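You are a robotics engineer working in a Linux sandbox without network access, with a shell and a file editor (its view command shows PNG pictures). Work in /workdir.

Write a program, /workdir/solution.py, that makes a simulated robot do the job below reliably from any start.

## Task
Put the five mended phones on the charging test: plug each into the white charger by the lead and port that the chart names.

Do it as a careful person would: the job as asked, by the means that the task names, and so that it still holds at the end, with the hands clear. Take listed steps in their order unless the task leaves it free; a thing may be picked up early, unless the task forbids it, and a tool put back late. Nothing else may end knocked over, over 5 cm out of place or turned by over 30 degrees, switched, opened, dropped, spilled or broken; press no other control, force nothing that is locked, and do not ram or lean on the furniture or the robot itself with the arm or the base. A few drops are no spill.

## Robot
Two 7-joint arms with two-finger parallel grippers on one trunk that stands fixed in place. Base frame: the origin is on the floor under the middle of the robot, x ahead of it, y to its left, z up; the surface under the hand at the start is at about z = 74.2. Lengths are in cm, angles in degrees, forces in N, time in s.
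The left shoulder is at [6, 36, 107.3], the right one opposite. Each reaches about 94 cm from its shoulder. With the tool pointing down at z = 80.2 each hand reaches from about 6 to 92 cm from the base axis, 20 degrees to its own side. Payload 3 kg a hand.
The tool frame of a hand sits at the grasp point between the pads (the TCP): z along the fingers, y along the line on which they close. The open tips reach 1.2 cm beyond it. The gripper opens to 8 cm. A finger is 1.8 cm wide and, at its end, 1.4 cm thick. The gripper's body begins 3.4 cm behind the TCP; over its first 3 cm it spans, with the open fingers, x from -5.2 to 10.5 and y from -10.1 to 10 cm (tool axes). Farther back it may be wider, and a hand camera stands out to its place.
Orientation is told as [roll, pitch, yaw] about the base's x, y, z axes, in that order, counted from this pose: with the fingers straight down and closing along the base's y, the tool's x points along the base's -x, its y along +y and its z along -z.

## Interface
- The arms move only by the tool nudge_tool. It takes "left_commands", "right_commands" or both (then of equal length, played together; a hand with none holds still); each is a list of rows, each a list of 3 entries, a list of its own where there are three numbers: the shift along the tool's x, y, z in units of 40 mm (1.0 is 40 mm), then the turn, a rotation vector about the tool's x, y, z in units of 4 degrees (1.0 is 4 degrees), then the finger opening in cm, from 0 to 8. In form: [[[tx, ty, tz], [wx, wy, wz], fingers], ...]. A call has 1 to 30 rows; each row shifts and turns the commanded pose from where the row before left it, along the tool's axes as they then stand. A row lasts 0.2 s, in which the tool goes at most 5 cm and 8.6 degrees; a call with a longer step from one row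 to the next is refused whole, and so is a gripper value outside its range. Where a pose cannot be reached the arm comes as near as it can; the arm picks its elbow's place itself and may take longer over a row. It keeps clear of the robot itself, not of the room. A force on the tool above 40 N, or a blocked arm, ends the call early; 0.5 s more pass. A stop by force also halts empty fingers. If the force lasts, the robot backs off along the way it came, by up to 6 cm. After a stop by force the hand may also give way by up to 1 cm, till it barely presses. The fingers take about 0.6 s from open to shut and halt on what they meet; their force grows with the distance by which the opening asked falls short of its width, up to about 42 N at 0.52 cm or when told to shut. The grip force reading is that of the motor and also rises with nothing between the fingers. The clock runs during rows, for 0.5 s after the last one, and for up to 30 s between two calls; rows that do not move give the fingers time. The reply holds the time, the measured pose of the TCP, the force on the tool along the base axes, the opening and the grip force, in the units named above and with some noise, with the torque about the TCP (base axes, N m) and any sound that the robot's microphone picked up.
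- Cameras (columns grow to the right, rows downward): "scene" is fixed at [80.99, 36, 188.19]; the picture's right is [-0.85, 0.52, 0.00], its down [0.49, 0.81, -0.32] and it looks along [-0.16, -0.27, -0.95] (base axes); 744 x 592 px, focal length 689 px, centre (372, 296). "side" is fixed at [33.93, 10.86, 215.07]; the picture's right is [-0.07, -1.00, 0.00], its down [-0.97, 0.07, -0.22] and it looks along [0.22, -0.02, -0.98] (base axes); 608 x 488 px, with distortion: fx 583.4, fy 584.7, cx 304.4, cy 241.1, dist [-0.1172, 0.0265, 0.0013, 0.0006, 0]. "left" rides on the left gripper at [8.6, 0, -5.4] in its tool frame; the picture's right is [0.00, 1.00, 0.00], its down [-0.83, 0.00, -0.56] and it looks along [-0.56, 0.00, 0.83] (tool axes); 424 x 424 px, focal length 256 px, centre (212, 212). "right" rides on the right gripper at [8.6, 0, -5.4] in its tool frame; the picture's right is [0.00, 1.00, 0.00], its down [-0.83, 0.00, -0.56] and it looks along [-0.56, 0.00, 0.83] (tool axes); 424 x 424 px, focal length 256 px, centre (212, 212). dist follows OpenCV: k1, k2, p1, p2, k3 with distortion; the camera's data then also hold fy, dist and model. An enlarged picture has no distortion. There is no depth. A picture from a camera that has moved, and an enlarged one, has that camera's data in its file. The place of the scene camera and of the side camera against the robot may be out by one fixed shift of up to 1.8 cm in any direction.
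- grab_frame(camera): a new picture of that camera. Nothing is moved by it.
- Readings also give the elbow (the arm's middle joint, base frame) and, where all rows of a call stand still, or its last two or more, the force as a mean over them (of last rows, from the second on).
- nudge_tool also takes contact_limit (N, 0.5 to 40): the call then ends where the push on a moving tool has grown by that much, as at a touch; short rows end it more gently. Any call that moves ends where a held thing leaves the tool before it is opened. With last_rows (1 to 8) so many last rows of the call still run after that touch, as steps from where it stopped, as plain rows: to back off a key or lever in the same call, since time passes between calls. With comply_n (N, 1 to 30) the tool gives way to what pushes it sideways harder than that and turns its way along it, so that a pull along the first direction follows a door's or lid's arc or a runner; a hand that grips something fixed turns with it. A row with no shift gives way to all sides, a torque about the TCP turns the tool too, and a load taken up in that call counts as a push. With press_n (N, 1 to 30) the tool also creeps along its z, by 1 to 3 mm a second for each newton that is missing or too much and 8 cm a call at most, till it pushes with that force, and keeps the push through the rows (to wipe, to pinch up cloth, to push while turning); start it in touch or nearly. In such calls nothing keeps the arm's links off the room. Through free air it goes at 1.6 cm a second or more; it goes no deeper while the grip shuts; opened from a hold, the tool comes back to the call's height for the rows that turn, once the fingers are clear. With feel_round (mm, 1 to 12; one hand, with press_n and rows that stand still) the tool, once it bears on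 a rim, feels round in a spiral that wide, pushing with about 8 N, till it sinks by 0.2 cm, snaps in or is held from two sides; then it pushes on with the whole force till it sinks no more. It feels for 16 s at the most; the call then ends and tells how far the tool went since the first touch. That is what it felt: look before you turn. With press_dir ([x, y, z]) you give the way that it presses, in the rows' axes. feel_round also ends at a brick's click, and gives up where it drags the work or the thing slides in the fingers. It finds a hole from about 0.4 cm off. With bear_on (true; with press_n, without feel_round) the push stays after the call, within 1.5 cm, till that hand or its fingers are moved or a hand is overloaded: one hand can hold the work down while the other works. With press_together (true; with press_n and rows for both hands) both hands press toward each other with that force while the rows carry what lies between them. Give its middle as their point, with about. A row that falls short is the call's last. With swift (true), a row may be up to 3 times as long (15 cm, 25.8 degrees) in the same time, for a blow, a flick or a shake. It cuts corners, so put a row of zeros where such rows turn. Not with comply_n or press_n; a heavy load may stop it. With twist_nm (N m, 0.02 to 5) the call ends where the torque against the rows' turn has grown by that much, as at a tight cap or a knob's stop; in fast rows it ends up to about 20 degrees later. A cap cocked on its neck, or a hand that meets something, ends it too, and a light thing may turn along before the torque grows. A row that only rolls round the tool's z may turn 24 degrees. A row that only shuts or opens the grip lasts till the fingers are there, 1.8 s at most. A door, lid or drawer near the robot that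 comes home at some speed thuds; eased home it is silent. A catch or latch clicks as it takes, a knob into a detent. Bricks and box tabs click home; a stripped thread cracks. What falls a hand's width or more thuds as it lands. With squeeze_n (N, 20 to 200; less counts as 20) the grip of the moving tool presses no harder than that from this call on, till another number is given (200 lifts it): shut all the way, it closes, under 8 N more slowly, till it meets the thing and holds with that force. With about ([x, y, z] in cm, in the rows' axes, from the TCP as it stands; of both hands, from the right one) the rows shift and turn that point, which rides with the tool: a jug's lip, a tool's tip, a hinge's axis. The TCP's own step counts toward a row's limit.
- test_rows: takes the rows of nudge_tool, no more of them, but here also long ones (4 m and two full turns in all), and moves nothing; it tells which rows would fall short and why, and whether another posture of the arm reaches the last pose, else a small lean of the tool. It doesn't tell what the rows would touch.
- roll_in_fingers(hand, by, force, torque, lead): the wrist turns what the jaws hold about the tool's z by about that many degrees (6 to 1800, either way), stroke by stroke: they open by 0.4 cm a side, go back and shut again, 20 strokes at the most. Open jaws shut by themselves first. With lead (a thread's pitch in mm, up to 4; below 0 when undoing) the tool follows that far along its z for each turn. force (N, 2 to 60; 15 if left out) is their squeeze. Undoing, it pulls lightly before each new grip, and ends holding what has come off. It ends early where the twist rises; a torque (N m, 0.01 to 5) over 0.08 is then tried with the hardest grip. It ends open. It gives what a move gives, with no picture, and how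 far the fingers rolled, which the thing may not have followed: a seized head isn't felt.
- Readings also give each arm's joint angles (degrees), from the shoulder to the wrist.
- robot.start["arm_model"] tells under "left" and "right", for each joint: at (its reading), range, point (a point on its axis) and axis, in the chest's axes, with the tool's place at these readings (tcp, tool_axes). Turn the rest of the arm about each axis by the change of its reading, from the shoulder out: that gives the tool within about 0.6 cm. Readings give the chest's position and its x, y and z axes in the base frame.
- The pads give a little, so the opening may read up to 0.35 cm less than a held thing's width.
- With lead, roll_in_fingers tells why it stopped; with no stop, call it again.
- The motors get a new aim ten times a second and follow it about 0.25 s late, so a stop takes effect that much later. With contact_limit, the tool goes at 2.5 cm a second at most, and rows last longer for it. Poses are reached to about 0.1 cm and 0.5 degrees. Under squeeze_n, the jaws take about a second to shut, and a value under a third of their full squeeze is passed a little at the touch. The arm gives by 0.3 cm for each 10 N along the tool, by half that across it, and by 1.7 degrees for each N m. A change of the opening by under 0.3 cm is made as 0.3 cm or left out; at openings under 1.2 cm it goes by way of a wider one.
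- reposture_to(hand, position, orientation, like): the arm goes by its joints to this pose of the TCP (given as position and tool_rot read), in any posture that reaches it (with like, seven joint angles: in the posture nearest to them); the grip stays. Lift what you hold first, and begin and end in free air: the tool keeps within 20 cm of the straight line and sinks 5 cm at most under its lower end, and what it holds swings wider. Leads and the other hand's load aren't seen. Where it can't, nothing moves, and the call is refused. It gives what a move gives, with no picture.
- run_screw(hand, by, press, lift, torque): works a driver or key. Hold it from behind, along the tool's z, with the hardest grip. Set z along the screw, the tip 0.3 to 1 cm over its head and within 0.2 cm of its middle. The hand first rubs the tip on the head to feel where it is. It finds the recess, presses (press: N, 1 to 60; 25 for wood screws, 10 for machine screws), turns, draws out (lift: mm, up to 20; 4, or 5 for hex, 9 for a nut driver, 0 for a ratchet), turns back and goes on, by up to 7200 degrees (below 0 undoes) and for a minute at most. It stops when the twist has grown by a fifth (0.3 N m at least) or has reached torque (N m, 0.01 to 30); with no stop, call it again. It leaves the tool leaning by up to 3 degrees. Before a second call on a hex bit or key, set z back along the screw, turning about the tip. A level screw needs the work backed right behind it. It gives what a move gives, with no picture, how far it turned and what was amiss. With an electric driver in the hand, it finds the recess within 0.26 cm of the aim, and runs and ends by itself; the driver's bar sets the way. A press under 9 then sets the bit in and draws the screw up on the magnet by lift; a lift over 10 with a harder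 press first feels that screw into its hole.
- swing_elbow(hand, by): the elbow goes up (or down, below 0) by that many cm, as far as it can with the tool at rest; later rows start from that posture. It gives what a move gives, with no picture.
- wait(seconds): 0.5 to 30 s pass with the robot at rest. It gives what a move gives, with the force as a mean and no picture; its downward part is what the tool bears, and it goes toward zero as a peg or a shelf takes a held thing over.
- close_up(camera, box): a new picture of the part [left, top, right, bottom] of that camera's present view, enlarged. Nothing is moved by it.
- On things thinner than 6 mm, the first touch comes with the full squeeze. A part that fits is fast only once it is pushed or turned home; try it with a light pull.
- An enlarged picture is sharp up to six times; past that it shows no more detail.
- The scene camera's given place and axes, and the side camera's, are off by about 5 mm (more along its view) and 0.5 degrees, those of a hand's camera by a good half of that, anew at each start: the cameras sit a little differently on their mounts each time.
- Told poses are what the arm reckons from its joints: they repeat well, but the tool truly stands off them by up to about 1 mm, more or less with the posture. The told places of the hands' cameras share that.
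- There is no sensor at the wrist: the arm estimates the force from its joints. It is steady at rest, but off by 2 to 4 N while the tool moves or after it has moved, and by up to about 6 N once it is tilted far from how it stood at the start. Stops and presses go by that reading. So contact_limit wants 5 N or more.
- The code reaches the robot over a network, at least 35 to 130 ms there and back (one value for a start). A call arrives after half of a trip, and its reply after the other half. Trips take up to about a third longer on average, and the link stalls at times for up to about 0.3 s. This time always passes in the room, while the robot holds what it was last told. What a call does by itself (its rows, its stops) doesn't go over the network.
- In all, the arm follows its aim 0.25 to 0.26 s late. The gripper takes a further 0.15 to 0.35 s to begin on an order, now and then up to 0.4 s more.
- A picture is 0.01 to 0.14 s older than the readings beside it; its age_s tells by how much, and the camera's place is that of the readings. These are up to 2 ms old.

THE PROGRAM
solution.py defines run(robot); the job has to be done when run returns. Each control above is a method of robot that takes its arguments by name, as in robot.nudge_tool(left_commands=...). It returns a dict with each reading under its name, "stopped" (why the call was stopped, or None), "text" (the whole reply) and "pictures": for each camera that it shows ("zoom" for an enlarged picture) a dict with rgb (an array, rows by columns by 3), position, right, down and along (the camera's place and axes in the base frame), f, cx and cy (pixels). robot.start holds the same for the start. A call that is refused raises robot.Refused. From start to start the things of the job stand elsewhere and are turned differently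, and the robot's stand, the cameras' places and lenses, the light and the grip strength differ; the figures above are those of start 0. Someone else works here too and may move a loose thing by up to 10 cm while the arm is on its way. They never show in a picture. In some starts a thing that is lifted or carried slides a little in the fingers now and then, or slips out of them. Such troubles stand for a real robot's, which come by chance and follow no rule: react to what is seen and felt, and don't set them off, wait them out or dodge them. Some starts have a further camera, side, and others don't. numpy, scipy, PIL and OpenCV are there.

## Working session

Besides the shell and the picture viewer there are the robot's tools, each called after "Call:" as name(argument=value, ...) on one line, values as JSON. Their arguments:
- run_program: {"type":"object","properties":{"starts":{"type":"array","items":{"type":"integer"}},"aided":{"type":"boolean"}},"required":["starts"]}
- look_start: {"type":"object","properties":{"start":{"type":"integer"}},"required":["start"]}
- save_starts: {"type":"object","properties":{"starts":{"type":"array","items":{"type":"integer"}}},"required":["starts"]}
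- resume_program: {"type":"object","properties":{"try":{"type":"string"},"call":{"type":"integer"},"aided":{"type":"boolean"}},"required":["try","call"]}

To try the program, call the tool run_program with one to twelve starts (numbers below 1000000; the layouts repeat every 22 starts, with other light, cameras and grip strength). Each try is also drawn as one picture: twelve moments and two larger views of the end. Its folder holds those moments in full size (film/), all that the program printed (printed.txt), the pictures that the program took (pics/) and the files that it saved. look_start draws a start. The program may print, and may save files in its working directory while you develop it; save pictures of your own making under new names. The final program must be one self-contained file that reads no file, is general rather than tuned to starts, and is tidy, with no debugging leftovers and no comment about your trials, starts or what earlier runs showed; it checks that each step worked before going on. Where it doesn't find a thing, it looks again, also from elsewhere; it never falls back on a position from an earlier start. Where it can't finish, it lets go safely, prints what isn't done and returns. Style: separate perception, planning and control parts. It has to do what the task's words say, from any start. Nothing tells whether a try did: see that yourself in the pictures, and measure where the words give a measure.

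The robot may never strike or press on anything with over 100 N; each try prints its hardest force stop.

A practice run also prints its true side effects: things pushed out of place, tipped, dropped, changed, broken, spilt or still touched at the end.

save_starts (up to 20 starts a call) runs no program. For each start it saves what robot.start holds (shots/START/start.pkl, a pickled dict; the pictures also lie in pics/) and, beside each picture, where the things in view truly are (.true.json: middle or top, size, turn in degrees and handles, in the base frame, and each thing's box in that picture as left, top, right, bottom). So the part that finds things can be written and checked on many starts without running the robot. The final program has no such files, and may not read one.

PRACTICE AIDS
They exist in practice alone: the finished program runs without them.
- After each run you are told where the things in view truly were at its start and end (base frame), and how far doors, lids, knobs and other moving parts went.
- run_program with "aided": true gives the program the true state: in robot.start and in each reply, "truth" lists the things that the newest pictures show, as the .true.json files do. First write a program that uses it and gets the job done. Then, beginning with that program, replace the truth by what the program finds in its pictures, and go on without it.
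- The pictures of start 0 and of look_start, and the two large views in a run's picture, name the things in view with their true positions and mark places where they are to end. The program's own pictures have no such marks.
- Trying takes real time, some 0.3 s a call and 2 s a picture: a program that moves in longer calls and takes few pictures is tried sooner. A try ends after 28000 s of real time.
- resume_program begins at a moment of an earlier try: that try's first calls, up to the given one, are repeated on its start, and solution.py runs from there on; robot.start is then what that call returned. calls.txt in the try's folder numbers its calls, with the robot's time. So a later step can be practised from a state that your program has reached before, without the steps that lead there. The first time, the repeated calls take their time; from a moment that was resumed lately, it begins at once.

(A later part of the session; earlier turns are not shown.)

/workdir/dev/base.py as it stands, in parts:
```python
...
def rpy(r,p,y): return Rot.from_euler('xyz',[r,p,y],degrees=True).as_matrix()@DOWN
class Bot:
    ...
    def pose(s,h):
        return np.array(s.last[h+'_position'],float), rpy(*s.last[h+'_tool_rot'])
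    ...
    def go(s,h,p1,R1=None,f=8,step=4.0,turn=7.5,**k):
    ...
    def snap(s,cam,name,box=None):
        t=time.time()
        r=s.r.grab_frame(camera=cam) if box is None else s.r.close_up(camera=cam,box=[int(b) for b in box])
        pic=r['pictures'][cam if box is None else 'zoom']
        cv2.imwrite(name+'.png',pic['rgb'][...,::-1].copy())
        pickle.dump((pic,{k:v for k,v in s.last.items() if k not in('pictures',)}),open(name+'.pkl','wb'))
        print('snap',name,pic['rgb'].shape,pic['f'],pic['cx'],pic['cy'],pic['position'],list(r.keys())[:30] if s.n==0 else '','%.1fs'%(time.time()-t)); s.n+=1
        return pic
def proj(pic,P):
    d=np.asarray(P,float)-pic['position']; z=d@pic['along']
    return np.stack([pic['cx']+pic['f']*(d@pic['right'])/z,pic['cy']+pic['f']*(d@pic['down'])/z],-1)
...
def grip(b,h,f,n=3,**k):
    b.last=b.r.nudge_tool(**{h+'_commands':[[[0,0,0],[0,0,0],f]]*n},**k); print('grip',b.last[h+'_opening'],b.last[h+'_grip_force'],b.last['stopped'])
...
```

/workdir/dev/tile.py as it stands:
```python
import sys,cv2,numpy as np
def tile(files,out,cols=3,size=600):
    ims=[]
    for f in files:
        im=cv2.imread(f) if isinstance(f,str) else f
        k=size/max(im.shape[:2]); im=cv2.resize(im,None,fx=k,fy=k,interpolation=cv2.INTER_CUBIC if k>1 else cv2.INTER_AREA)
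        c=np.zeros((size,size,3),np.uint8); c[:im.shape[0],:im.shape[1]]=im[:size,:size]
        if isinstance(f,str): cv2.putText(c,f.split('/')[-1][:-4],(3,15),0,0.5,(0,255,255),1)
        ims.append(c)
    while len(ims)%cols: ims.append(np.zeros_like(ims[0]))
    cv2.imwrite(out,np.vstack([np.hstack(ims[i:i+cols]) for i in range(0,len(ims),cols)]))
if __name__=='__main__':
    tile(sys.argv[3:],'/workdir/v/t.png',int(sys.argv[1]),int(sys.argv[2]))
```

```bash
cd /workdir && ls runs/012_start12 | head -150 | tr '\n' ' '; ls runs; cat dev/show.py dev/ortho.py dev/tr.py
```

```text
001_top.pkl 001_top.png 002_topz_large_yellow_plug.pkl 002_topz_large_yellow_plug.png 003_hov_large_yellow_plug.pkl 003_hov_large_yellow_plug.png 004_grip_large_yellow_plug.pkl 004_grip_large_yellow_plug.png 005_top.pkl 005_top.png 006_topz_large_blue_plug.pkl 006_topz_large_blue_plug.png 007_hov_large_blue_plug.pkl 007_hov_large_blue_plug.png 008_grip_large_blue_plug.pkl 008_grip_large_blue_plug.png 009_stage.pkl 009_stage.png 010_held_large_blue_plug.pkl 010_held_large_blue_plug.png 011_pre_large_blue_plug.pkl 011_pre_large_blue_plug.png 012_held_large_blue_plug.pkl 012_held_large_blue_plug.png 013_pre_large_blue_plug.pkl 013_pre_large_blue_plug.png 014_held_large_blue_plug.pkl 014_held_large_blue_plug.png 015_pre_large_blue_plug.pkl 015_pre_large_blue_plug.png 016_held_large_blue_plug.pkl 016_held_large_blue_plug.png 017_pre_large_blue_plug.pkl 017_pre_large_blue_plug.png 018_in_large_blue_plug.pkl 018_in_large_blue_plug.png 019_after_large_blue_plug.pkl 019_after_large_blue_plug.png 020_wide.pkl 020_wide.png 021_top.pkl 021_top.png 022_topz_oval_blue_plug.pkl 022_topz_oval_blue_plug.png 023_hov_oval_blue_plug.pkl 023_hov_oval_blue_plug.png 024_grip_oval_blue_plug.pkl 024_grip_oval_blue_plug.png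 025_stage.pkl 025_stage.png 026_held_oval_blue_plug.pkl 026_held_oval_blue_plug.png 027_pre_oval_blue_plug.pkl 027_pre_oval_blue_plug.png 028_held_oval_blue_plug.pkl 028_held_oval_blue_plug.png 029_pre_oval_blue_plug.pkl 029_pre_oval_blue_plug.png 030_held_oval_blue_plug.pkl 030_held_oval_blue_plug.png 031_pre_oval_blue_plug.pkl 031_pre_oval_blue_plug.png 032_held_oval_blue_plug.pkl 032_held_oval_blue_plug.png 033_pre_oval_blue_plug.pkl 033_pre_oval_blue_plug.png 034_in_oval_blue_plug.pkl 034_in_oval_blue_plug.png 035_after_oval_blue_plug.pkl 035_after_oval_blue_plug.png 036_wide.pkl 036_wide.png 037_top.pkl 037_top.png 038_topz_large_white_plug.pkl 038_topz_large_white_plug.png 039_hov_large_white_plug.pkl 039_hov_large_white_plug.png 040_grip_large_white_plug.pkl 040_grip_large_white_plug.png 041_stage.pkl 041_stage.png 042_held_large_white_plug.pkl 042_held_large_white_plug.png 043_pre_large_white_plug.pkl 043_pre_large_white_plug.png 044_held_large_white_plug.pkl 044_held_large_white_plug.png 045_pre_large_white_plug.pkl 045_pre_large_white_plug.png 046_held_large_white_plug.pkl 046_held_large_white_plug.png 047_pre_large_white_plug.pkl 047_pre_large_white_plug.png 048_in_large_white_plug.pkl 048_in_large_white_plug.png 049_after_large_white_plug.pkl 049_after_large_white_plug.png 050_wide.pkl 050_wide.png 051_top.pkl 051_top.png 052_topz_small_white_plug.pkl 052_topz_small_white_plug.png 053_hov_small_white_plug.pkl 053_hov_small_white_plug.png 054_grip_small_white_plug.pkl 054_grip_small_white_plug.png 055_stage.pkl 055_stage.png 056_held_small_white_plug.pkl 056_held_small_white_plug.png 057_pre_small_white_plug.pkl 057_pre_small_white_plug.png 058_in_small_white_plug.pkl 058_in_small_white_plug.png 059_after_small_white_plug.pkl 059_after_small_white_plug.png 060_wide.pkl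 060_wide.png 061_top.pkl 061_top.png 062_topz_large_yellow_plug.pkl 062_topz_large_yellow_plug.png 063_hov_large_yellow_plug.pkl 063_hov_large_yellow_plug.png 064_grip_large_yellow_plug.pkl 064_grip_large_yellow_plug.png 065_stage.pkl 065_stage.png 066_held_large_yellow_plug.pkl 066_held_large_yellow_plug.png 067_pre_large_yellow_plug.pkl 067_pre_large_yellow_plug.png 068_held_large_yellow_plug.pkl 068_held_large_yellow_plug.png 069_pre_large_yellow_plug.pkl 069_pre_large_yellow_plug.png 070_held_large_yellow_plug.pkl 070_held_large_yellow_plug.png 071_pre_large_yellow_plug.pkl 071_pre_large_yellow_plug.png 072_held_large_yellow_plug.pkl 072_held_large_yellow_plug.png 073_pre_large_yellow_plug.pkl 073_pre_large_yellow_plug.png 074_in_large_yellow_plug.pkl 074_in_large_yellow_plug.png 075_after_large_yellow_plug.pkl 075_after_large_yellow_plug.png 003_start0
004_start0
005_start0
006_start0
007_start0
007_start1
007_start10
007_start2
007_start3
007_start4
007_start5
007_start6
007_start7
007_start8
007_start9
008_start11
008_start12
008_start13
008_start14
008_start15
008_start16
008_start17
008_start18
008_start19
008_start20
008_start21
009_start0
010_start0
011_start0
012_start12
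import sys; sys.path.insert(0,'/workdir/dev')
from tile import *
d,cols,size=sys.argv[1],int(sys.argv[2]),int(sys.argv[3])
ims=[]
for f in sys.argv[4:]:
    im=cv2.imread(f'{d}/{f}' if f.endswith('.png') else f'{d}/{f}.png')
    if im.shape[0]==im.shape[1]: im=im[::-1,::-1].copy()
    cv2.putText(im,f,(3,15),0,0.5,(0,255,255),1); ims.append(im)
tile(ims,'/workdir/v/t.png',cols,size)
import sys,glob; sys.path.insert(0,'/workdir/dev')
from base import *
from tile import tile
def LD(s,n): return pickle.load(open(glob.glob(f'/workdir/runs/00[78]_start{s}/{n}.pkl')[0],'rb'))[0]
def ortho(pic,z,x0=33,x1=96,y0=-40,y1=50,k=10):
    X,Y=np.meshgrid(np.arange(x1,x0,-1/k),np.arange(y1,y0,-1/k),indexing='ij')
    u=proj(pic,np.stack([X,Y,np.full_like(X,z)],-1)).astype(np.float32)-.5
    return cv2.remap(pic['rgb'],u[...,0],u[...,1],cv2.INTER_LINEAR)
if __name__=='__main__':
  ims=[]
  for s in range(22):
    a=ortho(LD(s,'L0'),74.5); c=ortho(LD(s,'R0'),74.5); a[:,480:]=c[:,480:]
    a=cv2.resize(a[...,::-1],(640,448),interpolation=cv2.INTER_AREA); cv2.putText(a,str(s),(5,25),0,1,(0,255,255),2); ims.append(a)
  ims+= [ims[0]*0]*2
  for g in range(2):
    cv2.imwrite(f'/workdir/v/o{g}.png',np.vstack([np.hstack(ims[g*12+i:g*12+i+3]) for i in range(0,12,3)]))
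import json,glob
def truth(s):
    T={}
    for f in sorted(glob.glob(f'/workdir/shots/{s}/pics/*.true.json')):
        for t in json.load(open(f))['things']: T[t['name']]=t
    return T
if __name__=='__main__':
    names=set()
    for s in range(22):
        T=truth(s); names|=set(T)
        o=f'{s}: '
        p=T.get('mended phone'); 
        if p: o+=f"ph {p['centre']} {p['yaw']} | "
        for c in ['green','red','yellow','white','blue']:
            for n,t in T.items():
                if c in n and 'plug' in n: o+=f"{n[0]}{c[0]} {t['centre'][0]:.0f},{t['centre'][1]:.0f},{t['centre'][2]:.1f},{t['yaw']:.0f}{'' if t['tilt']==90 else ' T%d'%t['tilt']}; "
        print(o)
    print(names)
```

```bash
cd /workdir && grep -n -E "PICK|stopped in|IN |^grip" runs/012_start12/printed.txt | cut -c1-260 | sed -n 1,60p
```

```text
3:PICK large yellow plug {'name': 'large yellow plug', 'centre': [58.0, 13.4, 74.6], 'size': [1.6, 0.8, 3.3], 'yaw': -16.0, 'tilt': 90, 'foot_top_z': [74.2, 75.0]}
6:grip 1.49 41.4 None
10:grip 2.38 0.0 None
16:PICK large blue plug {'name': 'large blue plug', 'centre': [64.2, -18.1, 74.6], 'size': [1.6, 0.8, 3.3], 'yaw': 8.0, 'tilt': 90, 'foot_top_z': [74.2, 75.0]}
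17:go right [ 64.3  -18.84  77.15] -> [64.23, -18.72, 77.49] [0.0, -15.2, 97.8] F [0.2, 0.0, 0.7] open 2.51 0.0 stopped in row 1 (right hand): the force on the tool passed its limit at 40 N (the readings are from after the stop); the commanded pose is now the 
18:go right [ 64.3  -18.84  75.65] -> [64.38, -18.81, 77.36] [-0.6, -15.0, 98.0] F [-2.0, -0.2, 2.5] open 2.51 0.0 stopped in row 3 (right hand): the force on the tool changed by as much as was asked; the commanded pose now lies on the row's line, as far along
19:grip 0.0 30.4 None
48:grip 2.21 0.0 None
50:IN {'name': 'large blue plug', 'centre': [64.2, -18.1, 74.6], 'size': [1.6, 0.8, 3.3], 'yaw': 8.0, 'tilt': 90, 'foot_top_z': [74.2, 75.0]}
54:PICK oval blue plug {'name': 'oval blue plug', 'centre': [68.6, -17.5, 74.5], 'size': [1.2, 0.7, 2.8], 'yaw': 8.0, 'tilt': 90, 'foot_top_z': [74.2, 74.9]}
55:go right [ 68.7  -18.19  77.13] -> [68.78, -18.09, 80.03] [-1.4, -15.0, 98.0] F [0.9, -0.5, 6.5] open 2.14 1.1 stopped in row 1 (right hand): the force on the tool passed its limit at 40 N (the readings are from after the stop); the commanded pose is now th
56:go right [ 68.7  -18.19  75.63] -> [68.68, -18.21, 80.03] [-1.2, -15.1, 97.9] F [-1.1, -0.9, 5.7] open 2.11 0.0 stopped in row 3 (right hand): the force on the tool changed by as much as was asked; the commanded pose now lies on the row's line, as far along
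57:grip 0.0 29.8 None
80:grip 1.9 0.0 None
82:IN {'name': 'oval blue plug', 'centre': [68.6, -17.5, 74.5], 'size': [1.2, 0.7, 2.8], 'yaw': 8.0, 'tilt': 90, 'foot_top_z': [74.2, 74.9]}
86:PICK large white plug {'name': 'large white plug', 'centre': [53.7, -22.1, 74.6], 'size': [1.6, 0.8, 3.3], 'yaw': 26.0, 'tilt': 90, 'foot_top_z': [74.2, 75.0]}
89:grip 1.49 41.6 None
101:rel [2.25, 0, 0] [63.47, -8.22, 77.47] [0.0, -14.6, -0.1] F [-2.6, -3.1, 1.9] 1.49 ['stops so far: 2, the hardest at 40 N', "stopped in row 10 (right hand): the force on the tool changed by as much as was asked; the commanded pose now lies on the row's lin
106:rel [2.25, 0, 0] [63.43, -8.2, 77.4] [-0.2, -13.9, -0.1] F [-3.1, -3.2, 1.3] 1.47 ['stops so far: 2, the hardest at 40 N', "stopped in row 9 (right hand): the force on the tool changed by as much as was asked; the commanded pose now lies on the row's line,
111:rel [2.25, 0, 0] [64.18, -8.21, 77.36] [0.0, -11.7, 0.4] F [-3.1, -0.4, 1.4] 1.47 ['heard: snap', 'stops so far: 2, the hardest at 40 N', "stopped in row 14 (right hand): the force on the tool changed by as much as was asked; the commanded pose now lies on
112:grip 2.18 0.1 None
114:IN {'name': 'large white plug', 'centre': [64.7, -8.2, 76.3], 'size': [1.6, 0.8, 3.3], 'yaw': -90.0, 'tilt': 93, 'foot_top_z': [75.9, 76.8]}
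118:PICK small white plug {'name': 'small white plug', 'centre': [56.3, -17.6, 74.6], 'size': [1.2, 0.7, 2.7], 'yaw': -138.0, 'tilt': 86, 'foot_top_z': [74.2, 75.1]}
121:grip 1.1 40.9 None
128:rel [2.05, 0, 0] [69.16, -8.59, 80.99] [-0.2, -18.7, -0.1] F [1.4, -0.7, 0.6] 1.1 ['heard: snap', 'stops so far: 2, the hardest at 40 N', "stopped in row 9 (right hand): the force on the tool changed by as much as was asked; the commanded pose now lies on 
129:grip 1.9 0.0 None
131:IN {'name': 'small white plug', 'centre': [70.0, -8.5, 80.0], 'size': [1.2, 0.7, 2.7], 'yaw': -90.0, 'tilt': 93, 'foot_top_z': [79.6, 80.5]}
137:PICK large yellow plug {'name': 'large yellow plug', 'centre': [42.5, -4.5, 74.4], 'size': [1.6, 0.8, 3.3], 'yaw': 28.0, 'tilt': 90, 'foot_top_z': [74.0, 74.8]}
140:grip 0.0 30.6 None
150:go left [81.2  16.83 79.13] -> [64.34, 8.61, 77.75] [0.5, -13.9, 0.2] F [-3.0, 2.4, 1.2] open 0.99 0.0 stopped in row 3 (left hand): the force on the tool passed its limit at 40 N (the readings are from after the stop); the commanded pose is now the measur
151:go left [81.2  16.83 79.13] -> [64.34, 8.42, 77.74] [0.3, -13.3, -0.1] F [-3.5, 0.9, 2.5] open 0.0 0.2 stopped in row 2 (left hand): the force on the tool passed its limit at 40 N (the readings are from after the stop); the commanded pose is now the measur
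152:rel [2.25, 0, 0] [64.35, 8.41, 77.71] [0.3, -12.9, -0.2] F [-2.9, 1.2, 3.0] 0.0 ['stops so far: 4, the hardest at 40 N', "stopped in row 6 (left hand): the force on the tool changed by as much as was asked; the commanded pose now lies on the row's line, as
155:go left [84.01 19.15 79.53] -> [64.35, 9.17, 77.77] [0.3, -12.9, -0.2] F [-1.6, -0.4, -0.1] open 0.0 0.0 stopped in row 2 (left hand): the force on the tool passed its limit at 40 N (the readings are from after the stop); the commanded pose is now the meas
156:go left [84.01 19.15 79.53] -> [64.37, 9.2, 77.78] [0.1, -11.8, -0.7] F [-3.4, -1.0, 1.6] open 0.02 0.7 stopped in row 2 (left hand): the force on the tool passed its limit at 52 N (the readings are from after the stop); the commanded pose is now the measu
157:rel [2.25, 0, 0] [64.37, 9.2, 77.83] [0.1, -11.3, -0.9] F [-3.2, 1.0, 2.1] 0.0 ['stops so far: 6, the hardest at 52 N', "stopped in row 7 (left hand): the force on the tool changed by as much as was asked; the commanded pose now lies on the row's line, as 
160:go left [83.84 20.22 79.68] -> [64.41, 9.87, 77.94] [-0.2, -11.5, -0.8] F [-2.9, -1.9, 1.2] open 0.02 0.1 stopped in row 2 (left hand): the force on the tool passed its limit at 40 N (the readings are from after the stop); the commanded pose is now the mea
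161:go left [83.84 20.22 79.68] -> [64.44, 9.9, 77.96] [-0.3, -10.7, -1.6] F [-1.7, -0.7, 0.9] open 0.03 1.0 stopped in row 2 (left hand): the force on the tool passed its limit at 42 N (the readings are from after the stop); the commanded pose is now the meas
162:rel [2.25, 0, 0] [64.42, 9.98, 78.02] [-0.3, -10.3, -1.3] F [-1.7, 0.3, 1.1] 0.0 ['stops so far: 8, the hardest at 52 N', "stopped in row 7 (left hand): the force on the tool changed by as much as was asked; the commanded pose now lies on the row's line, a
165:go left [83.72 21.08 79.98] -> [70.42, 13.88, 78.63] [0.2, -9.6, -0.8] F [-2.7, -1.2, 0.7] open 0.0 0.1 stopped in row 4 (left hand): the force on the tool passed its limit at 40 N (the readings are from after the stop); the commanded pose is now the measu
166:go left [83.72 21.08 79.98] -> [70.42, 13.9, 78.6] [0.4, -9.0, -0.6] F [-0.3, -2.2, 0.0] open 0.0 0.0 stopped in row 2 (left hand): the force on the tool passed its limit at 40 N (the readings are from after the stop); the commanded pose is now the measure
167:rel [2.25, 0, 0] [70.43, 13.88, 78.61] [0.3, -9.1, -0.4] F [-5.2, 0.7, 1.9] 0.0 ['stops so far: 10, the hardest at 52 N', "stopped in row 7 (left hand): the force on the tool changed by as much as was asked; the commanded pose now lies on the row's line, a
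169:grip 2.21 0.0 None
171:IN {'name': 'large yellow plug', 'centre': [42.5, -4.5, 74.4], 'size': [1.6, 0.8, 3.3], 'yaw': 28.0, 'tilt': 90, 'foot_top_z': [74.0, 74.8]}
175:PICK oval yellow plug {'name': 'oval yellow plug', 'centre': [57.2, 3.6, 74.5], 'size': [1.2, 0.7, 2.8], 'yaw': -14.0, 'tilt': 90, 'foot_top_z': [74.2, 74.9]}
178:grip 1.09 41.0 None
185:rel [2.05, 0, 0] [69.7, -1.08, 81.09] [-0.1, -14.7, 0.2] F [-4.9, 1.5, 1.3] 1.07 ['heard: snap', 'stops so far: 10, the hardest at 52 N', "stopped in row 12 (left hand): the force on the tool changed by as much as was asked; the commanded pose now lies on 
186:grip 1.87 0.1 None
188:IN {'name': 'oval yellow plug', 'centre': [70.4, -1.1, 80.0], 'size': [1.2, 0.7, 2.8], 'yaw': -90.0, 'tilt': 91, 'foot_top_z': [79.7, 80.4]}
194:PICK large red plug {'name': 'large red plug', 'centre': [41.6, 1.8, 74.4], 'size': [1.6, 0.8, 3.3], 'yaw': -177.0, 'tilt': 90, 'foot_top_z': [74.0, 74.8]}
197:grip 1.49 41.4 None
209:rel [2.25, 0, 0] [64.1, -4.6, 77.41] [-0.2, -13.7, 0.3] F [-0.3, -0.7, 0.8] 1.49 ['heard: snap', 'stops so far: 10, the hardest at 52 N', "stopped in row 13 (right hand): the force on the tool changed by as much as was asked; the commanded pose now lies on
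210:grip 2.19 0.3 None
212:IN {'name': 'large red plug', 'centre': [64.7, -4.6, 76.4], 'size': [1.6, 0.8, 3.3], 'yaw': -90.0, 'tilt': 91, 'foot_top_z': [75.9, 76.8]}
218:PICK small red plug {'name': 'small red plug', 'centre': [48.2, 6.4, 74.3], 'size': [1.2, 0.7, 2.7], 'yaw': 3.0, 'tilt': 90, 'foot_top_z': [74.0, 74.7]}
221:grip 1.07 41.1 None
228:rel [2.05, 0, 0] [69.69, 6.56, 81.14] [-0.1, -14.6, 0.0] F [0.1, 0.6, -0.9] 1.07 ['heard: snap', 'stops so far: 10, the hardest at 52 N', "stopped in row 13 (left hand): the force on the tool changed by as much as was asked; the commanded pose now lies on 
229:grip 1.87 0.0 None
231:IN {'name': 'small red plug', 'centre': [70.4, 6.6, 80.0], 'size': [1.2, 0.7, 2.7], 'yaw': -90.0, 'tilt': 93, 'foot_top_z': [79.6, 80.4]}
235:PICK large green plug {'name': 'large green plug', 'centre': [67.8, 18.5, 74.6], 'size': [1.6, 0.8, 3.3], 'yaw': -172.0, 'tilt': 90, 'foot_top_z': [74.2, 75.0]}
238:grip 1.49 41.3 None
```

```bash
cd /workdir && python dev/show.py runs/012_start12 4 400 005_top 006_topz_large_blue_plug 007_hov_large_blue_plug 008_grip_large_blue_plug 061_top 062_topz_large_yellow_plug 063_hov_large_yellow_plug 064_grip_large_yellow_plug 057_pre_small_white_plug 058_in_small_white_plug 059_after_small_white_plug 060_wide
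```

```text
(no output)
```

View /workdir/v/t.png

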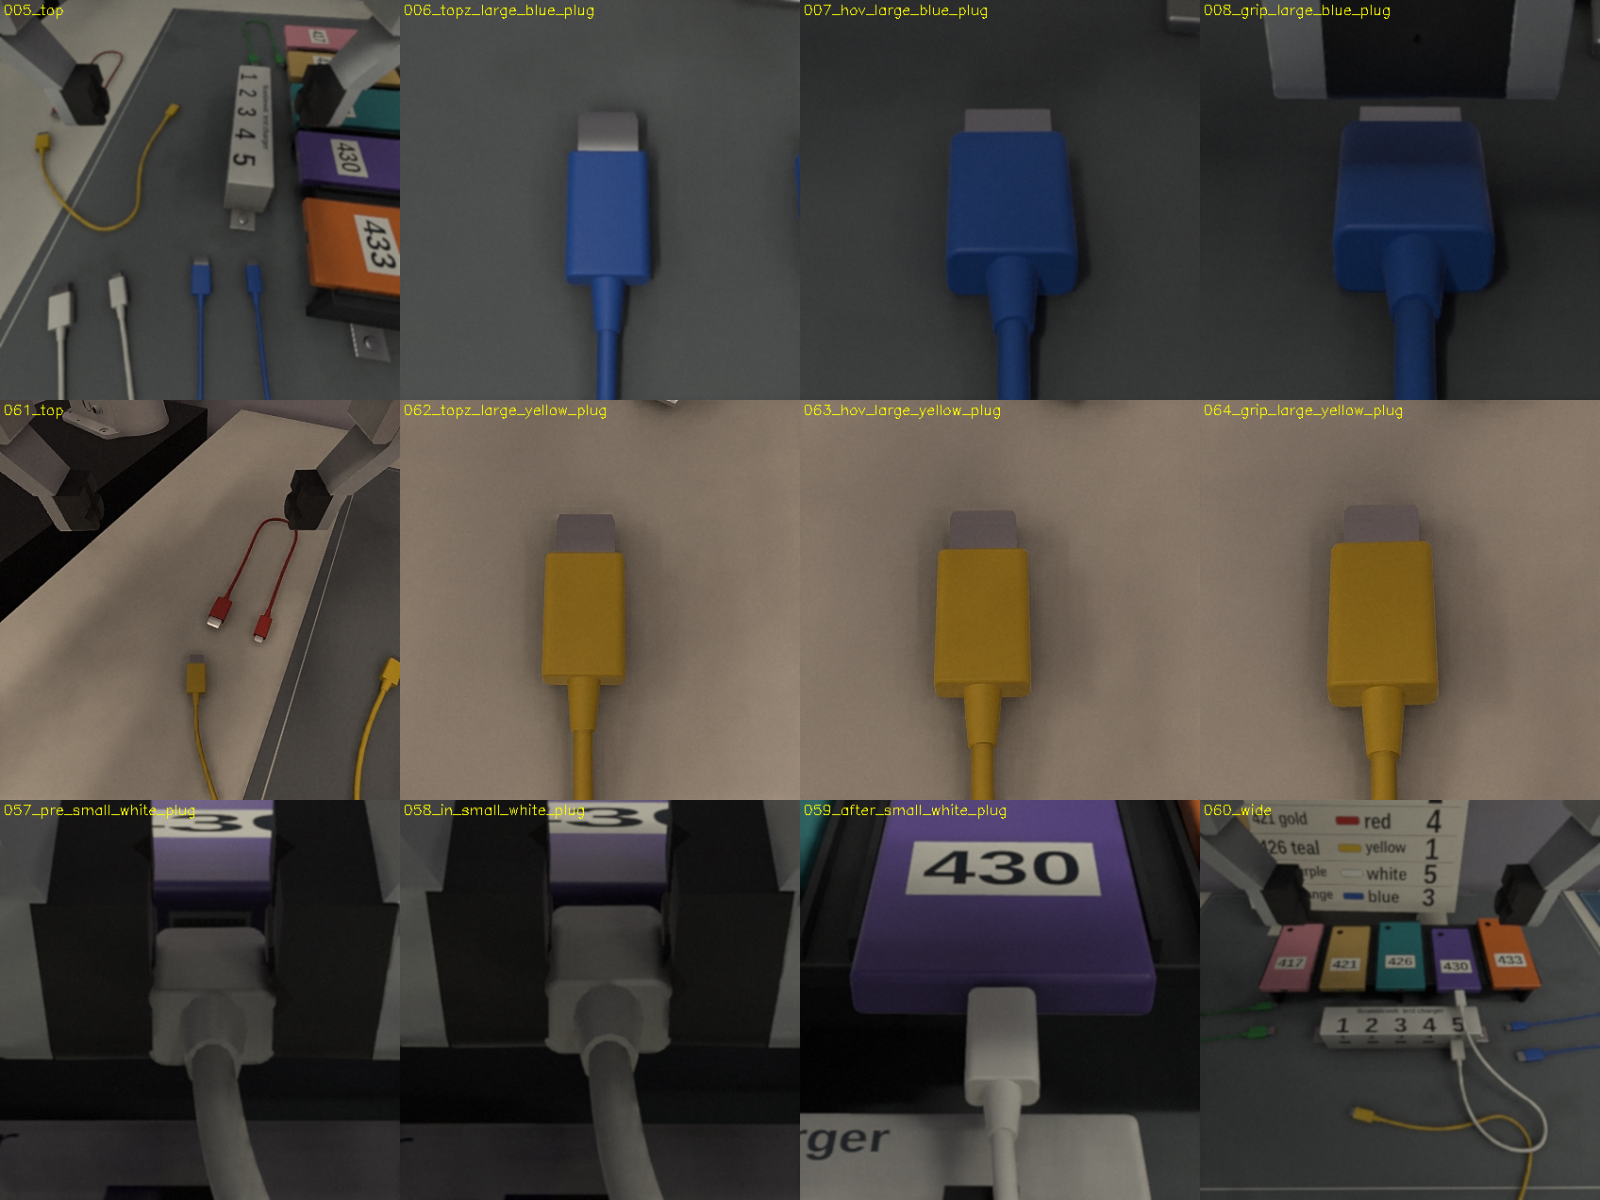

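```bash
cd /workdir && sed -n 92,141p runs/012_start12/printed.txt | cut -c1-230; python - <<'E'
import pickle
p,s=pickle.load(open('runs/012_start12/060_wide.pkl','rb'))
for t in s['truth']: print(t)
E
```

```text
go right [ 59.   -7.9 100.6] -> [59.08, -7.92, 100.61] [-0.1, -15.2, 0.1] F [0.6, -0.5, 0.9] open 1.49 41.5 None t 134.0 [] 3.9s
HANG {'name': 'small white plug', 'centre': [56.3, -17.5, 75.4], 'size': [1.2, 0.7, 2.7], 'yaw': 174.0, 'tilt': 44, 'foot_top_z': [73.9, 76.9]}
go right [59.  -7.9 86.6] -> [58.91, -7.94, 86.58] [-0.1, -15.0, 0.1] F [1.0, -0.1, 0.7] open 1.49 41.1 None t 137.8 [] 1.8s
LAND {'name': 'small white plug', 'centre': [55.8, -17.0, 74.8], 'size': [1.2, 0.7, 2.7], 'yaw': -134.0, 'tilt': 90, 'foot_top_z': [74.1, 75.5]}
go right [60.  -8.2 81.3] -> [60.04, -8.17, 81.32] [-0.1, -15.0, 0.1] F [0.2, -0.2, 1.0] open 1.49 40.4 None t 139.1 [] 1.2s
go right [60.   -8.2  77.35] -> [59.95, -8.14, 77.46] [-0.1, -15.1, 0.2] F [0.3, 0.7, 0.6] open 1.49 40.6 None t 140.1 [] 0.9s
HELD {'name': 'large white plug', 'centre': [60.6, -8.2, 76.3], 'size': [1.6, 0.8, 3.3], 'yaw': -90.0, 'tilt': 90, 'foot_top_z': [75.9, 76.7]}
go right [62.95 -8.14 77.46] -> [63.05, -8.22, 77.32] [0.2, -14.8, 0.0] F [0.4, 0.7, 1.3] open 1.49 41.3 None t 140.9 [] 0.8s
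go right [62.95 -8.14 77.46] -> [62.91, -8.12, 77.45] [0.2, -15.2, 0.0] F [0.6, 0.2, -0.3] open 1.49 40.8 None t 141.7 [] 0.8s
rel [2.25, 0, 0] [63.47, -8.22, 77.47] [0.0, -14.6, -0.1] F [-2.6, -3.1, 1.9] 1.49 ['stops so far: 2, the hardest at 40 N', "stopped in row 10 (right hand): the force on the tool changed by as much as was asked; the commanded pose
rel [-1.5, 0, 0] [62.03, -8.19, 77.46] [-0.2, -15.1, 0.0] F [0.7, 0.1, 0.2] 1.49 ['stops so far: 2, the hardest at 40 N']
HELD {'name': 'large white plug', 'centre': [62.7, -8.2, 76.4], 'size': [1.6, 0.8, 3.3], 'yaw': -90.0, 'tilt': 91, 'foot_top_z': [75.9, 76.9]}
go right [62.95 -8.19 77.37] -> [62.88, -8.14, 77.4] [0.1, -14.1, -0.1] F [0.5, -0.2, 0.6] open 1.49 41.3 None t 145.9 [] 0.7s
go right [62.95 -8.19 77.37] -> [62.96, -8.19, 77.38] [0.1, -14.1, -0.1] F [0.4, 0.0, 0.5] open 1.49 41.2 None t 146.7 [] 0.7s
rel [2.25, 0, 0] [63.43, -8.2, 77.4] [-0.2, -13.9, -0.1] F [-3.1, -3.2, 1.3] 1.47 ['stops so far: 2, the hardest at 40 N', "stopped in row 9 (right hand): the force on the tool changed by as much as was asked; the commanded pose n
rel [-1.5, 0, 0] [62.07, -8.16, 77.42] [0.2, -14.0, -0.2] F [1.9, -1.3, 0.9] 1.47 ['stops so far: 2, the hardest at 40 N']
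HELD {'name': 'large white plug', 'centre': [62.7, -8.1, 76.4], 'size': [1.6, 0.8, 3.3], 'yaw': -91.0, 'tilt': 92, 'foot_top_z': [75.9, 76.8]}
go right [63.01 -8.26 77.34] -> [62.99, -8.25, 77.29] [-0.1, -12.1, -0.1] F [-0.1, 1.0, 0.1] open 1.47 41.3 None t 150.9 [] 0.6s
go right [63.01 -8.26 77.34] -> [62.98, -8.29, 77.4] [-0.1, -12.1, 0.4] F [0.9, 0.2, 0.5] open 1.47 41.4 None t 151.7 [] 0.5s
rel [2.25, 0, 0] [64.18, -8.21, 77.36] [0.0, -11.7, 0.4] F [-3.1, -0.4, 1.4] 1.47 ['heard: snap', 'stops so far: 2, the hardest at 40 N', "stopped in row 14 (right hand): the force on the tool changed by as much as was asked; the 
grip 2.18 0.1 None
rel [-0.5, 0, 7] [63.76, -8.36, 84.35] [0.0, -12.1, 0.3] F [0.6, -1.2, 0.4] 2.18 ['stops so far: 2, the hardest at 40 N']
IN {'name': 'large white plug', 'centre': [64.7, -8.2, 76.3], 'size': [1.6, 0.8, 3.3], 'yaw': -90.0, 'tilt': 93, 'foot_top_z': [75.9, 76.8]}
go right [ 62.5 -12.3  92.3] -> [62.42, -12.21, 92.35] [0.3, -0.1, 0.2] F [0.0, -0.1, -0.2] open 8.0 0.0 None t 159.5 [] 0.5s
go right [ 57.84 -19.31  89.73] -> [57.81, -19.36, 89.77] [-0.2, -0.2, -48.7] F [-0.9, 0.2, 0.6] open 8.0 0.1 None t 161.5 [] 0.6s
go right [ 55.83 -17.08  80.73] -> [55.88, -17.16, 80.66] [-0.3, -14.7, -47.5] F [1.5, 0.9, 0.6] open 2.13 0.1 None t 163.7 [] 0.5s
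PICK small white plug {'name': 'small white plug', 'centre': [56.3, -17.6, 74.6], 'size': [1.2, 0.7, 2.7], 'yaw': -138.0, 'tilt': 86, 'foot_top_z': [74.2, 75.1]}
go right [ 55.83 -17.08  77.23] -> [55.86, -16.98, 77.33] [0.0, -15.1, -48.0] F [0.8, 2.0, -0.7] open 2.13 0.0 None t 164.5 [] 0.3s
go right [ 55.83 -17.08  75.73] -> [55.75, -17.02, 75.67] [0.0, -15.2, -48.0] F [0.8, -0.6, 0.6] open 2.13 0.1 None t 166.6 [] 0.6s
grip 1.1 40.9 None
go right [ 55.75 -17.02  83.  ] -> [55.73, -17.07, 83.05] [0.0, -15.2, -48.0] F [1.9, 0.1, -1.4] open 1.1 40.8 None t 169.6 [] 1.1s
go right [65.2  -8.6  82.53] -> [65.24, -8.56, 82.6] [0.2, -15.0, -0.2] F [-0.5, -0.2, 0.0] open 1.1 41.1 None t 171.5 [] 1.7s
go right [66.7  -8.6  81.13] -> [66.7, -8.6, 81.01] [0.0, -15.2, 0.3] F [0.2, -0.2, 0.6] open 1.1 40.7 None t 172.4 [] 0.9s
HELD {'name': 'small white plug', 'centre': [67.5, -8.6, 80.0], 'size': [1.2, 0.7, 2.7], 'yaw': -90.0, 'tilt': 86, 'foot_top_z': [79.5, 80.4]}
go right [68.68 -8.6  80.98] -> [68.62, -8.64, 81.04] [0.1, -19.1, -0.1] F [1.1, 0.1, -1.8] open 1.1 41.5 None t 173.3 [] 0.8s
go right [68.68 -8.6  80.98] -> [68.71, -8.63, 81.0] [0.0, -19.0, -0.1] F [1.5, -1.4, -0.1] open 1.1 40.9 None t 174.1 [] 0.7s
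rel [2.05, 0, 0] [69.16, -8.59, 80.99] [-0.2, -18.7, -0.1] F [1.4, -0.7, 0.6] 1.1 ['heard: snap', 'stops so far: 2, the hardest at 40 N', "stopped in row 9 (right hand): the force on the tool changed by as much as was asked; the c
grip 1.9 0.0 None
rel [-0.5, 0, 7] [68.66, -8.63, 87.87] [-0.4, -19.1, 0.0] F [0.8, -0.4, 0.2] 1.9 ['stops so far: 2, the hardest at 40 N']
IN {'name': 'small white plug', 'centre': [70.0, -8.5, 80.0], 'size': [1.2, 0.7, 2.7], 'yaw': -90.0, 'tilt': 93, 'foot_top_z': [79.6, 80.5]}
go right [ 61.2  -1.  100. ] -> [61.1, -1.1, 100.16] [0.3, -0.1, -0.1] F [0.3, -0.2, 1.4] open 7.95 0.0 None t 180.9 [] 0.5s
go right [58.1 -1.1 98. ] -> [58.23, -1.12, 97.96] [0.3, 0.0, -0.1] F [0.0, -0.5, 1.3] open 7.95 0.1 None t 181.7 [] 0.3s
go right [ 35 -36 105] -> [34.95, -35.93, 104.99] [0.2, -0.1, 0.1] F [-0.2, 0.5, 0.1] open 7.95 0.0 None t 184.6 [] 1.1s
go left [41.44 -2.51 89.45] -> [41.44, -2.49, 89.39] [-0.2, -0.3, 118.1] F [1.0, -0.5, 0.5] open 8.0 0.2 None t 188.4 [] 1.0s
go left [42.85 -5.16 80.45] -> [42.0, -3.1, 86.55] [0.1, -4.5, 117.4] F [1.1, -1.2, 0.3] open 2.51 0.0 None t 190.2 [] 0.5s
PICK large yellow plug {'name': 'large yellow plug', 'centre': [42.5, -4.5, 74.4], 'size': [1.6, 0.8, 3.3], 'yaw': 28.0, 'tilt': 90, 'foot_top_z': [74.0, 74.8]}
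go left [42.85 -5.16 76.95] -> [42.16, -3.2, 85.47] [0.5, -5.6, 116.8] F [1.4, -0.6, -0.6] open 2.51 0.0 None t 191.0 [] 0.3s
go left [42.85 -5.16 75.45] -> [42.32, -3.31, 84.05] [0.6, -6.9, 116.3] F [0.4, -1.0, 0.9] open 2.51 0.1 None t 192.3 [] 0.5s
grip 0.0 30.6 None
go left [ 42.32  -3.31 109.05] -> [42.28, -3.38, 109.04] [0.6, -6.9, 116.3] F [0.7, -0.2, -0.5] open 0.0 31.0 None t 196.5 [] 0.9s
{'name': 'green lead', 'centre': [68.6, 28.9, 74.4], 'corners': [[71.9, 21.3, 74.5], [69.2, 35.5, 74.4], [66.2, 34.9, 74.4], [67.5, 20.9, 74.6]], 'top_z': 74.6}
{'name': 'large green plug', 'centre': [67.8, 18.5, 74.6], 'size': [1.6, 0.8, 3.3], 'yaw': -172.0, 'tilt': 90, 'foot_top_z': [74.2, 75.0]}
{'name': 'oval green plug', 'centre': [72.2, 19.1, 74.5], 'size': [1.2, 0.7, 2.8], 'yaw': -172.0, 'tilt': 90, 'foot_top_z': [74.2, 74.9]}
{'name': 'red lead', 'centre': [43.3, 12.2, 74.2], 'corners': [[45.9, 4.3, 74.3], [44.4, 18.6, 74.2], [41.3, 18.3, 74.2], [41.5, 4.3, 74.4]], 'top_z': 74.4}
{'name': 'large red plug', 'centre': [41.6, 1.8, 74.4], 'size': [1.6, 0.8, 3.3], 'yaw': -177.0, 'tilt': 90, 'foot_top_z': [74.0, 74.8]}
{'name': 'small red plug', 'centre': [46.0, 2.1, 74.3], 'size': [1.2, 0.7, 2.7], 'yaw': -177.0, 'tilt': 90, 'foot_top_z': [74.0, 74.7]}
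{'name': 'yellow lead', 'centre': [52.7, -9.2, 74.4], 'corners': [[56.9, -12.9, 74.4], [56.7, 1.5, 74.6], [43.6, -6.7, 74.4], [53.6, -15.1, 74.4]], 'top_z': 74.6}
{'name': 'large yellow plug', 'centre': [42.5, -4.5, 74.4], 'size': [1.6, 0.8, 3.3], 'yaw': 28.0, 'tilt': 90, 'foot_top_z': [74.0, 74.8]}
{'name': 'oval yellow plug', 'centre': [57.2, 3.6, 74.5], 'size': [1.2, 0.7, 2.8], 'yaw': -14.0, 'tilt': 90, 'foot_top_z': [74.2, 74.9]}
{'name': 'white lead', 'centre': [58.9, -11.7, 76.5], 'corners': [[67.8, -8.5, 79.9], [67.8, -8.5, 79.9], [53.6, -13.2, 74.7], [55.5, -16.9, 75.4]], 'top_z': 79.9}
{'name': 'large white plug', 'centre': [64.7, -8.2, 76.4], 'size': [1.6, 0.8, 3.3], 'yaw': -90.0, 'tilt': 92, 'foot_top_z': [75.9, 76.8]}
{'name': 'small white plug', 'centre': [70.0, -8.5, 80.0], 'size': [1.2, 0.7, 2.7], 'yaw': -90.0, 'tilt': 93, 'foot_top_z': [79.6, 80.5]}
{'name': 'blue lead', 'centre': [67.9, -27.9, 74.4], 'corners': [[70.2, -34.1, 74.4], [68.9, -19.7, 74.5], [64.6, -20.5, 74.6], [67.1, -34.3, 74.4]], 'top_z': 74.6}
{'name': 'large blue plug', 'centre': [64.2, -18.1, 74.6], 'size': [1.6, 0.8, 3.3], 'yaw': 8.0, 'tilt': 90, 'foot_top_z': [74.2, 75.0]}
{'name': 'oval blue plug', 'centre': [68.6, -17.5, 74.5], 'size': [1.2, 0.7, 2.8], 'yaw': 8.0, 'tilt': 90, 'foot_top_z': [74.2, 74.9]}
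{'name': 'mended phone', 'centre': [77.7, -1.0, 80.0], 'size': [6.4, 13.0, 0.9], 'yaw': -90.0, 'tilt': 0, 'foot_top_z': [79.6, 80.5]}
```

```bash
cd /workdir && python dev/tr.py; python - <<'E'
import pickle
s=pickle.load(open('shots/0/start.pkl','rb'))
print(s.keys())
import json
print(json.dumps(s['arm_model'])[:3000])
E
```

```text
0: ph [82.5, -6.2, 80.0] -90.0 | lg 57,24,74.6,160; og 61,22,74.5,160; lr 47,18,74.4,164; sr 51,16,74.3,163; ly 61,9,74.6,2; oy 65,9,74.5,2; lw 57,-10,74.6,1; sw 61,-10,74.5,1; lb 55,-5,74.6,-7; ob 60,-5,74.5,-7; 
1: lg 78,20,74.6,-178; og 82,20,74.5,-178; lr 63,19,74.6,172; sr 67,18,74.5,172; ly 58,7,74.5,-18 T91; oy 63,6,74.5,-18; lw 51,-7,74.4,10; sw 56,-6,74.4,11 T86; lb 68,-9,74.6,3; ob 73,-9,74.5,3; 
2: ph [82.5, -6.2, 80.0] -90.0 | lg 58,24,74.6,-170; og 62,25,74.5,-170; lr 46,12,74.4,-171; sr 51,13,74.3,-171; ly 60,11,74.6,0; oy 64,11,74.5,0; lw 49,-1,74.4,3; sw 53,-1,74.3,4; lb 59,-4,74.6,7; ob 63,-4,74.6,7 T87; 
3: ph [72.5, 14.2, 80.0] -90.0 | lg 60,21,74.6,157; og 64,19,74.5,157; lr 38,2,74.4,-159; sr 42,4,74.3,-159; ly 53,15,74.6,-19; oy 57,13,74.5,-19; lw 42,-12,74.4,-39; sw 45,-14,74.5,-39; lb 54,-8,74.6,12; ob 58,-7,74.5,12; 
4: ph [72.5, -6.2, 80.0] -90.0 | lg 53,26,74.6,161; og 57,25,74.5,161; lr 44,28,74.6,170 T89; sr 48,27,74.5,170; ly 50,18,74.6,-13; oy 54,17,74.5,-13; lw 42,-3,74.4,-27; sw 46,-5,74.5,-27; lb 49,3,74.6,19; ob 53,4,74.6,18; 
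5: ph [87.5, 24.2, 80.0] -90.0 | lg 75,26,74.6,-148; og 79,28,74.5,-147; lr 62,27,74.6,175; sr 65,28,74.5,-177; ly 66,20,74.6,-32; oy 70,17,74.5,-32; lw 64,5,74.6,1; sw 68,5,74.5,3; lb 68,-6,74.6,5; ob 73,-6,74.5,5; 
6: lg 74,25,74.6,169; og 78,24,74.5,169; lr 63,19,74.6,152; sr 67,17,74.5,152; ly 59,4,74.6,-6; oy 64,4,74.5,-6; lw 58,-10,74.5,-15 T91; sw 63,-11,74.5,-15; lb 68,-5,74.6,18; ob 72,-4,74.5,18; 
7: lg 70,19,74.6,-179; og 74,19,74.5,-179; lr 47,7,74.4,-158; sr 51,9,74.3,-158; ly 61,-2,74.6,-33; oy 65,-4,74.5,-33; lw 52,-14,74.4,14; sw 56,-13,74.5,14; lb 63,-12,74.6,-4; ob 67,-13,74.5,-4; 
8: lg 70,32,74.6,164; og 74,30,74.5,164; lr 52,28,74.4,-174; sr 56,29,74.5,-174; ly 59,12,74.6,16; oy 63,13,74.5,16; lw 54,-2,74.6,31 T89; sw 58,0,74.5,32; lb 64,-4,74.6,-37 T87; ob 68,-8,74.6,-39 T86; 
9: ph [77.5, 14.2, 80.0] -90.0 | lg 63,15,74.6,-159; og 67,17,74.5,-159; lr 50,15,74.6,-177; sr 54,15,74.5,-177; ly 48,-6,74.4,-20; oy 52,-7,74.5,-20; lw 45,-14,74.4,-6; sw 50,-14,74.5,-6; lb 64,-22,74.6,2; ob 69,-22,74.5,2; 
10: ph [77.5, 14.2, 80.0] -90.0 | lg 63,17,74.6,-174; og 67,17,74.5,-174; lr 59,2,74.6,172; sr 63,2,74.5,172; ly 55,11,74.6,-12; oy 59,10,74.5,-12; lw 56,-14,74.6,30; sw 59,-12,74.5,31; lb 61,-19,74.6,20 T89; ob 65,-18,74.5,23; 
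11: ph [82.5, -16.2, 80.0] -90.0 | lg 63,16,74.6,-176; og 68,17,74.5,-176; lr 48,10,74.4,175; sr 52,10,74.3,175; ly 60,10,74.6,0; oy 64,10,74.5,0; lw 54,-11,74.6,-12 T91; sw 58,-12,74.5,-12; lb 70,-20,74.6,30; ob 74,-18,74.5,30; 
12: ph [77.5, -16.2, 80.0] -90.0 | lg 68,18,74.6,-172; og 72,19,74.5,-172; lr 42,2,74.4,-177; sr 46,2,74.3,-177; ly 58,13,74.6,-16; oy 62,12,74.5,-16; lw 54,-22,74.6,26; sw 58,-20,74.5,26; lb 64,-18,74.6,8; ob 69,-18,74.5,8; 
13: ph [82.5, 14.2, 80.0] -90.0 | lg 65,14,74.6,164; og 70,13,74.5,164; lr 52,14,74.4,161 T88; sr 56,13,74.5,161; ly 54,-7,74.6,11; oy 58,-6,74.5,11; lw 51,-12,74.4,1; sw 56,-12,74.5,2; lb 68,-20,74.6,27; ob 72,-18,74.5,27; 
14: ph [77.5, 19.2, 80.0] -90.0 | lg 58,24,74.6,-171; og 63,24,74.5,-171; lr 41,5,74.4,-166; sr 46,6,74.3,-166; ly 56,15,74.6,30; oy 60,18,74.5,30; lw 54,-19,74.6,20; sw 59,-18,74.5,21; lb 65,-14,74.6,-9; ob 69,-14,74.5,-8; 
15: lg 71,20,74.6,168; og 75,19,74.5,168; lr 62,19,74.6,173; sr 67,18,74.5,173; ly 68,1,74.6,-15; oy 72,-0,74.5,-15; lw 57,-14,74.4,-15; sw 61,-15,74.5,-15; lb 76,-20,74.6,-23; ob 80,-22,74.5,-23; 
16: lg 65,28,74.6,161; og 69,27,74.5,161; lr 48,24,74.4,-169; sr 52,25,74.3,-169; ly 57,25,74.6,-30; oy 60,23,74.5,-30; lw 64,10,74.6,7; sw 68,10,74.5,7; lb 66,-1,74.6,-32; ob 70,-4,74.5,-32; 
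17: lg 68,28,74.6,-154; og 72,30,74.5,-154; lr 57,29,74.4,155 T88; sr 61,28,74.6,153 T89; ly 64,14,74.6,11; oy 69,15,74.5,11; lw 63,-4,74.6,-8; sw 68,-5,74.6,-8 T89; lb 65,2,74.6,-7; ob 70,2,74.6,-6 T86; 
18: ph [77.5, 19.2, 80.0] -90.0 | lg 63,24,74.6,145; og 66,22,74.5,145; lr 42,13,74.4,171; sr 47,13,74.3,171; ly 55,1,74.6,-28; oy 59,-1,74.5,-28; lw 46,-7,74.4,-12; sw 50,-8,74.5,-12; lb 59,-8,74.6,29; ob 63,-5,74.5,29; 
19: ph [82.5, -16.2, 80.0] -90.0 | lg 67,20,74.6,150; og 71,18,74.5,150; lr 58,13,74.6,168; sr 63,12,74.5,168; ly 61,1,74.6,-14; oy 65,-0,74.5,-14; lw 51,-14,74.4,32 T88; sw 55,-12,74.5,30; lb 64,-20,74.6,-21 T87; ob 68,-21,74.5,-22; 
20: lg 64,26,74.6,171; og 68,25,74.5,171; lr 47,12,74.4,-141; sr 50,15,74.3,-141; ly 54,5,74.6,35; oy 58,7,74.5,35; lw 50,-4,74.4,-22; sw 54,-6,74.6,-22; lb 64,-5,74.6,5 T87; ob 68,-5,74.5,6; 
21: ph [82.5, 14.2, 80.0] -90.0 | lg 63,14,74.6,173; og 67,14,74.5,173; lr 54,2,74.6,-178; sr 58,2,74.5,-178; ly 60,-6,74.6,2; oy 64,-5,74.5,-4; lw 49,-5,74.4,16; sw 53,-4,74.4,17 T88; lb 70,-20,74.6,-2; ob 75,-20,74.5,-2; 
{'green lead', 'main board', 'mended phone', 'blue lead', 'large yellow plug', 'large green plug', 'white lead', 'red lead', 'oval green plug', 'small red plug', 'oval yellow plug', 'yellow lead', 'large white plug', 'large red plug', 'oval blue plug', 'small white plug', 'large blue plug'}
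dict_keys(['stopped', 'text', 't', 'left_position', 'left_tool_rot', 'left_force', 'left_moment', 'left_opening', 'left_grip_force', 'left_joint angles', 'left_elbow', 'right_position', 'right_tool_rot', 'right_force', 'right_moment', 'right_opening', 'right_grip_force', 'right_joint angles', 'right_elbow', 'chest position', 'chest axes', 'pictures', 'arm_model'])
{"left": {"at": [-0.99, -14.23, 4.77, 142.19, 1.48, 52.03, 2.7], "range": [[-164.0, 164.0], [-99.0, 99.0], [-164.0, 164.0], [6.0, 174.0], [-164.0, 164.0], [-33.0, 179.0], [-209.0, 119.0]], "point": [[6.0, 36.0, 0.0], [6.0, 36.0, 0.0], [-1.76, 35.87, 30.63], [6.22, 35.32, 32.65], [41.5, 33.42, 15.51], [41.5, 33.42, 15.51], [50.29, 33.01, 4.81]], "axis": [[0.0, 0.0, -1.0], [-0.0172, 0.9999, 0.0], [0.2457, 0.0042, -0.9693], [0.0635, 0.9978, 0.0204], [-0.7872, 0.0375, 0.6156], [0.0476, 0.9989, 0.0001], [0.0005, -0.0001, 1.0]], "slides": [false, false, false, false, false, false, false], "tcp": [50.28, 33.01, -5.19], "tool_axes": [[-1.0, 0.0004, 0.0005], [0.0004, 1.0, 0.0001], [-0.0005, 0.0001, -1.0]]}, "right": {"at": [14.96, 5.85, 5.25, 110.26, -0.59, 63.92, 20.45], "range": [[-164.0, 164.0], [-99.0, 99.0], [-164.0, 164.0], [6.0, 174.0], [-164.0, 164.0], [-33.0, 179.0], [-209.0, 119.0]], "point": [[6.0, -36.0, 0.0], [6.0, -36.0, 0.0], [9.11, -35.17, 31.44], [16.81, -32.33, 30.6], [52.56, -19.09, 21.13], [52.56, -19.09, 21.13], [60.8, -16.02, 10.43]], "axis": [[0.0, 0.0, 1.0], [-0.2582, 0.9661, 0.0], [0.0984, 0.0263, 0.9948], [-0.3451, 0.9385, 0.0093], [0.8416, 0.3138, -0.4395], [-0.3493, 0.937, 0.0001], [0.0, 0.0001, -1.0]], "slides": [false, false, false, false, false, false, false], "tcp": [60.8, -16.02, 0.43], "tool_axes": [[-1.0, 0.0, 0.0], [0.0, 1.0, 0.0001], [0.0, 0.0001, -1.0]]}}
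```

```bash
cd /workdir && cat > solution.py <<'E'
exec(open('/workdir/dev/base.py').read()) if False else None
E
cat dev/base.py > solution.py; cat >> solution.py <<'E'
def run(robot):
    b=Bot(robot)
    b.go('right',[35,-36,105],rpy(0,0,0))
    k=0
    for (p,R,f) in [([62,20,125],rpy(0,-90,0),2.5),([62,20,125],rpy(0,-90,0)@Rot.from_euler('z',90,degrees=True).as_matrix(),2.5),([62,20,125],rpy(0,-90,0)@Rot.from_euler('z',90,degrees=True).as_matrix(),8),([62,20,125],rpy(0,-90,0)@Rot.from_euler('z',-90,degrees=True).as_matrix(),2.5)]:
        b.go('left',p,R,f); grip(b,'left',f)
        for cam in('side','scene'):
            pic=robot.start['pictures'][cam]
            u=proj(pic,np.array(p)-[8,0,0]); 
            b.snap(cam,f'{cam}{k}',[u[0]-110,u[1]-110,u[0]+110,u[1]+110])
        k+=1
    for h in('left','right'):
        for p,a in [([42.85,-5.16,80],118),([42.85,-5.16,80],90),([42.85,-5.16,80],-90)]:
            rows=b.rows(*b.pose(h),np.array(p),rpy(0,-15,a),2,step=8,turn=15)
            r=robot.test_rows(**{h+'_commands':rows}); print(h,p,a,r['text'],{k:v for k,v in r.items() if k!='text'})
E
```

```text
(no output)
```

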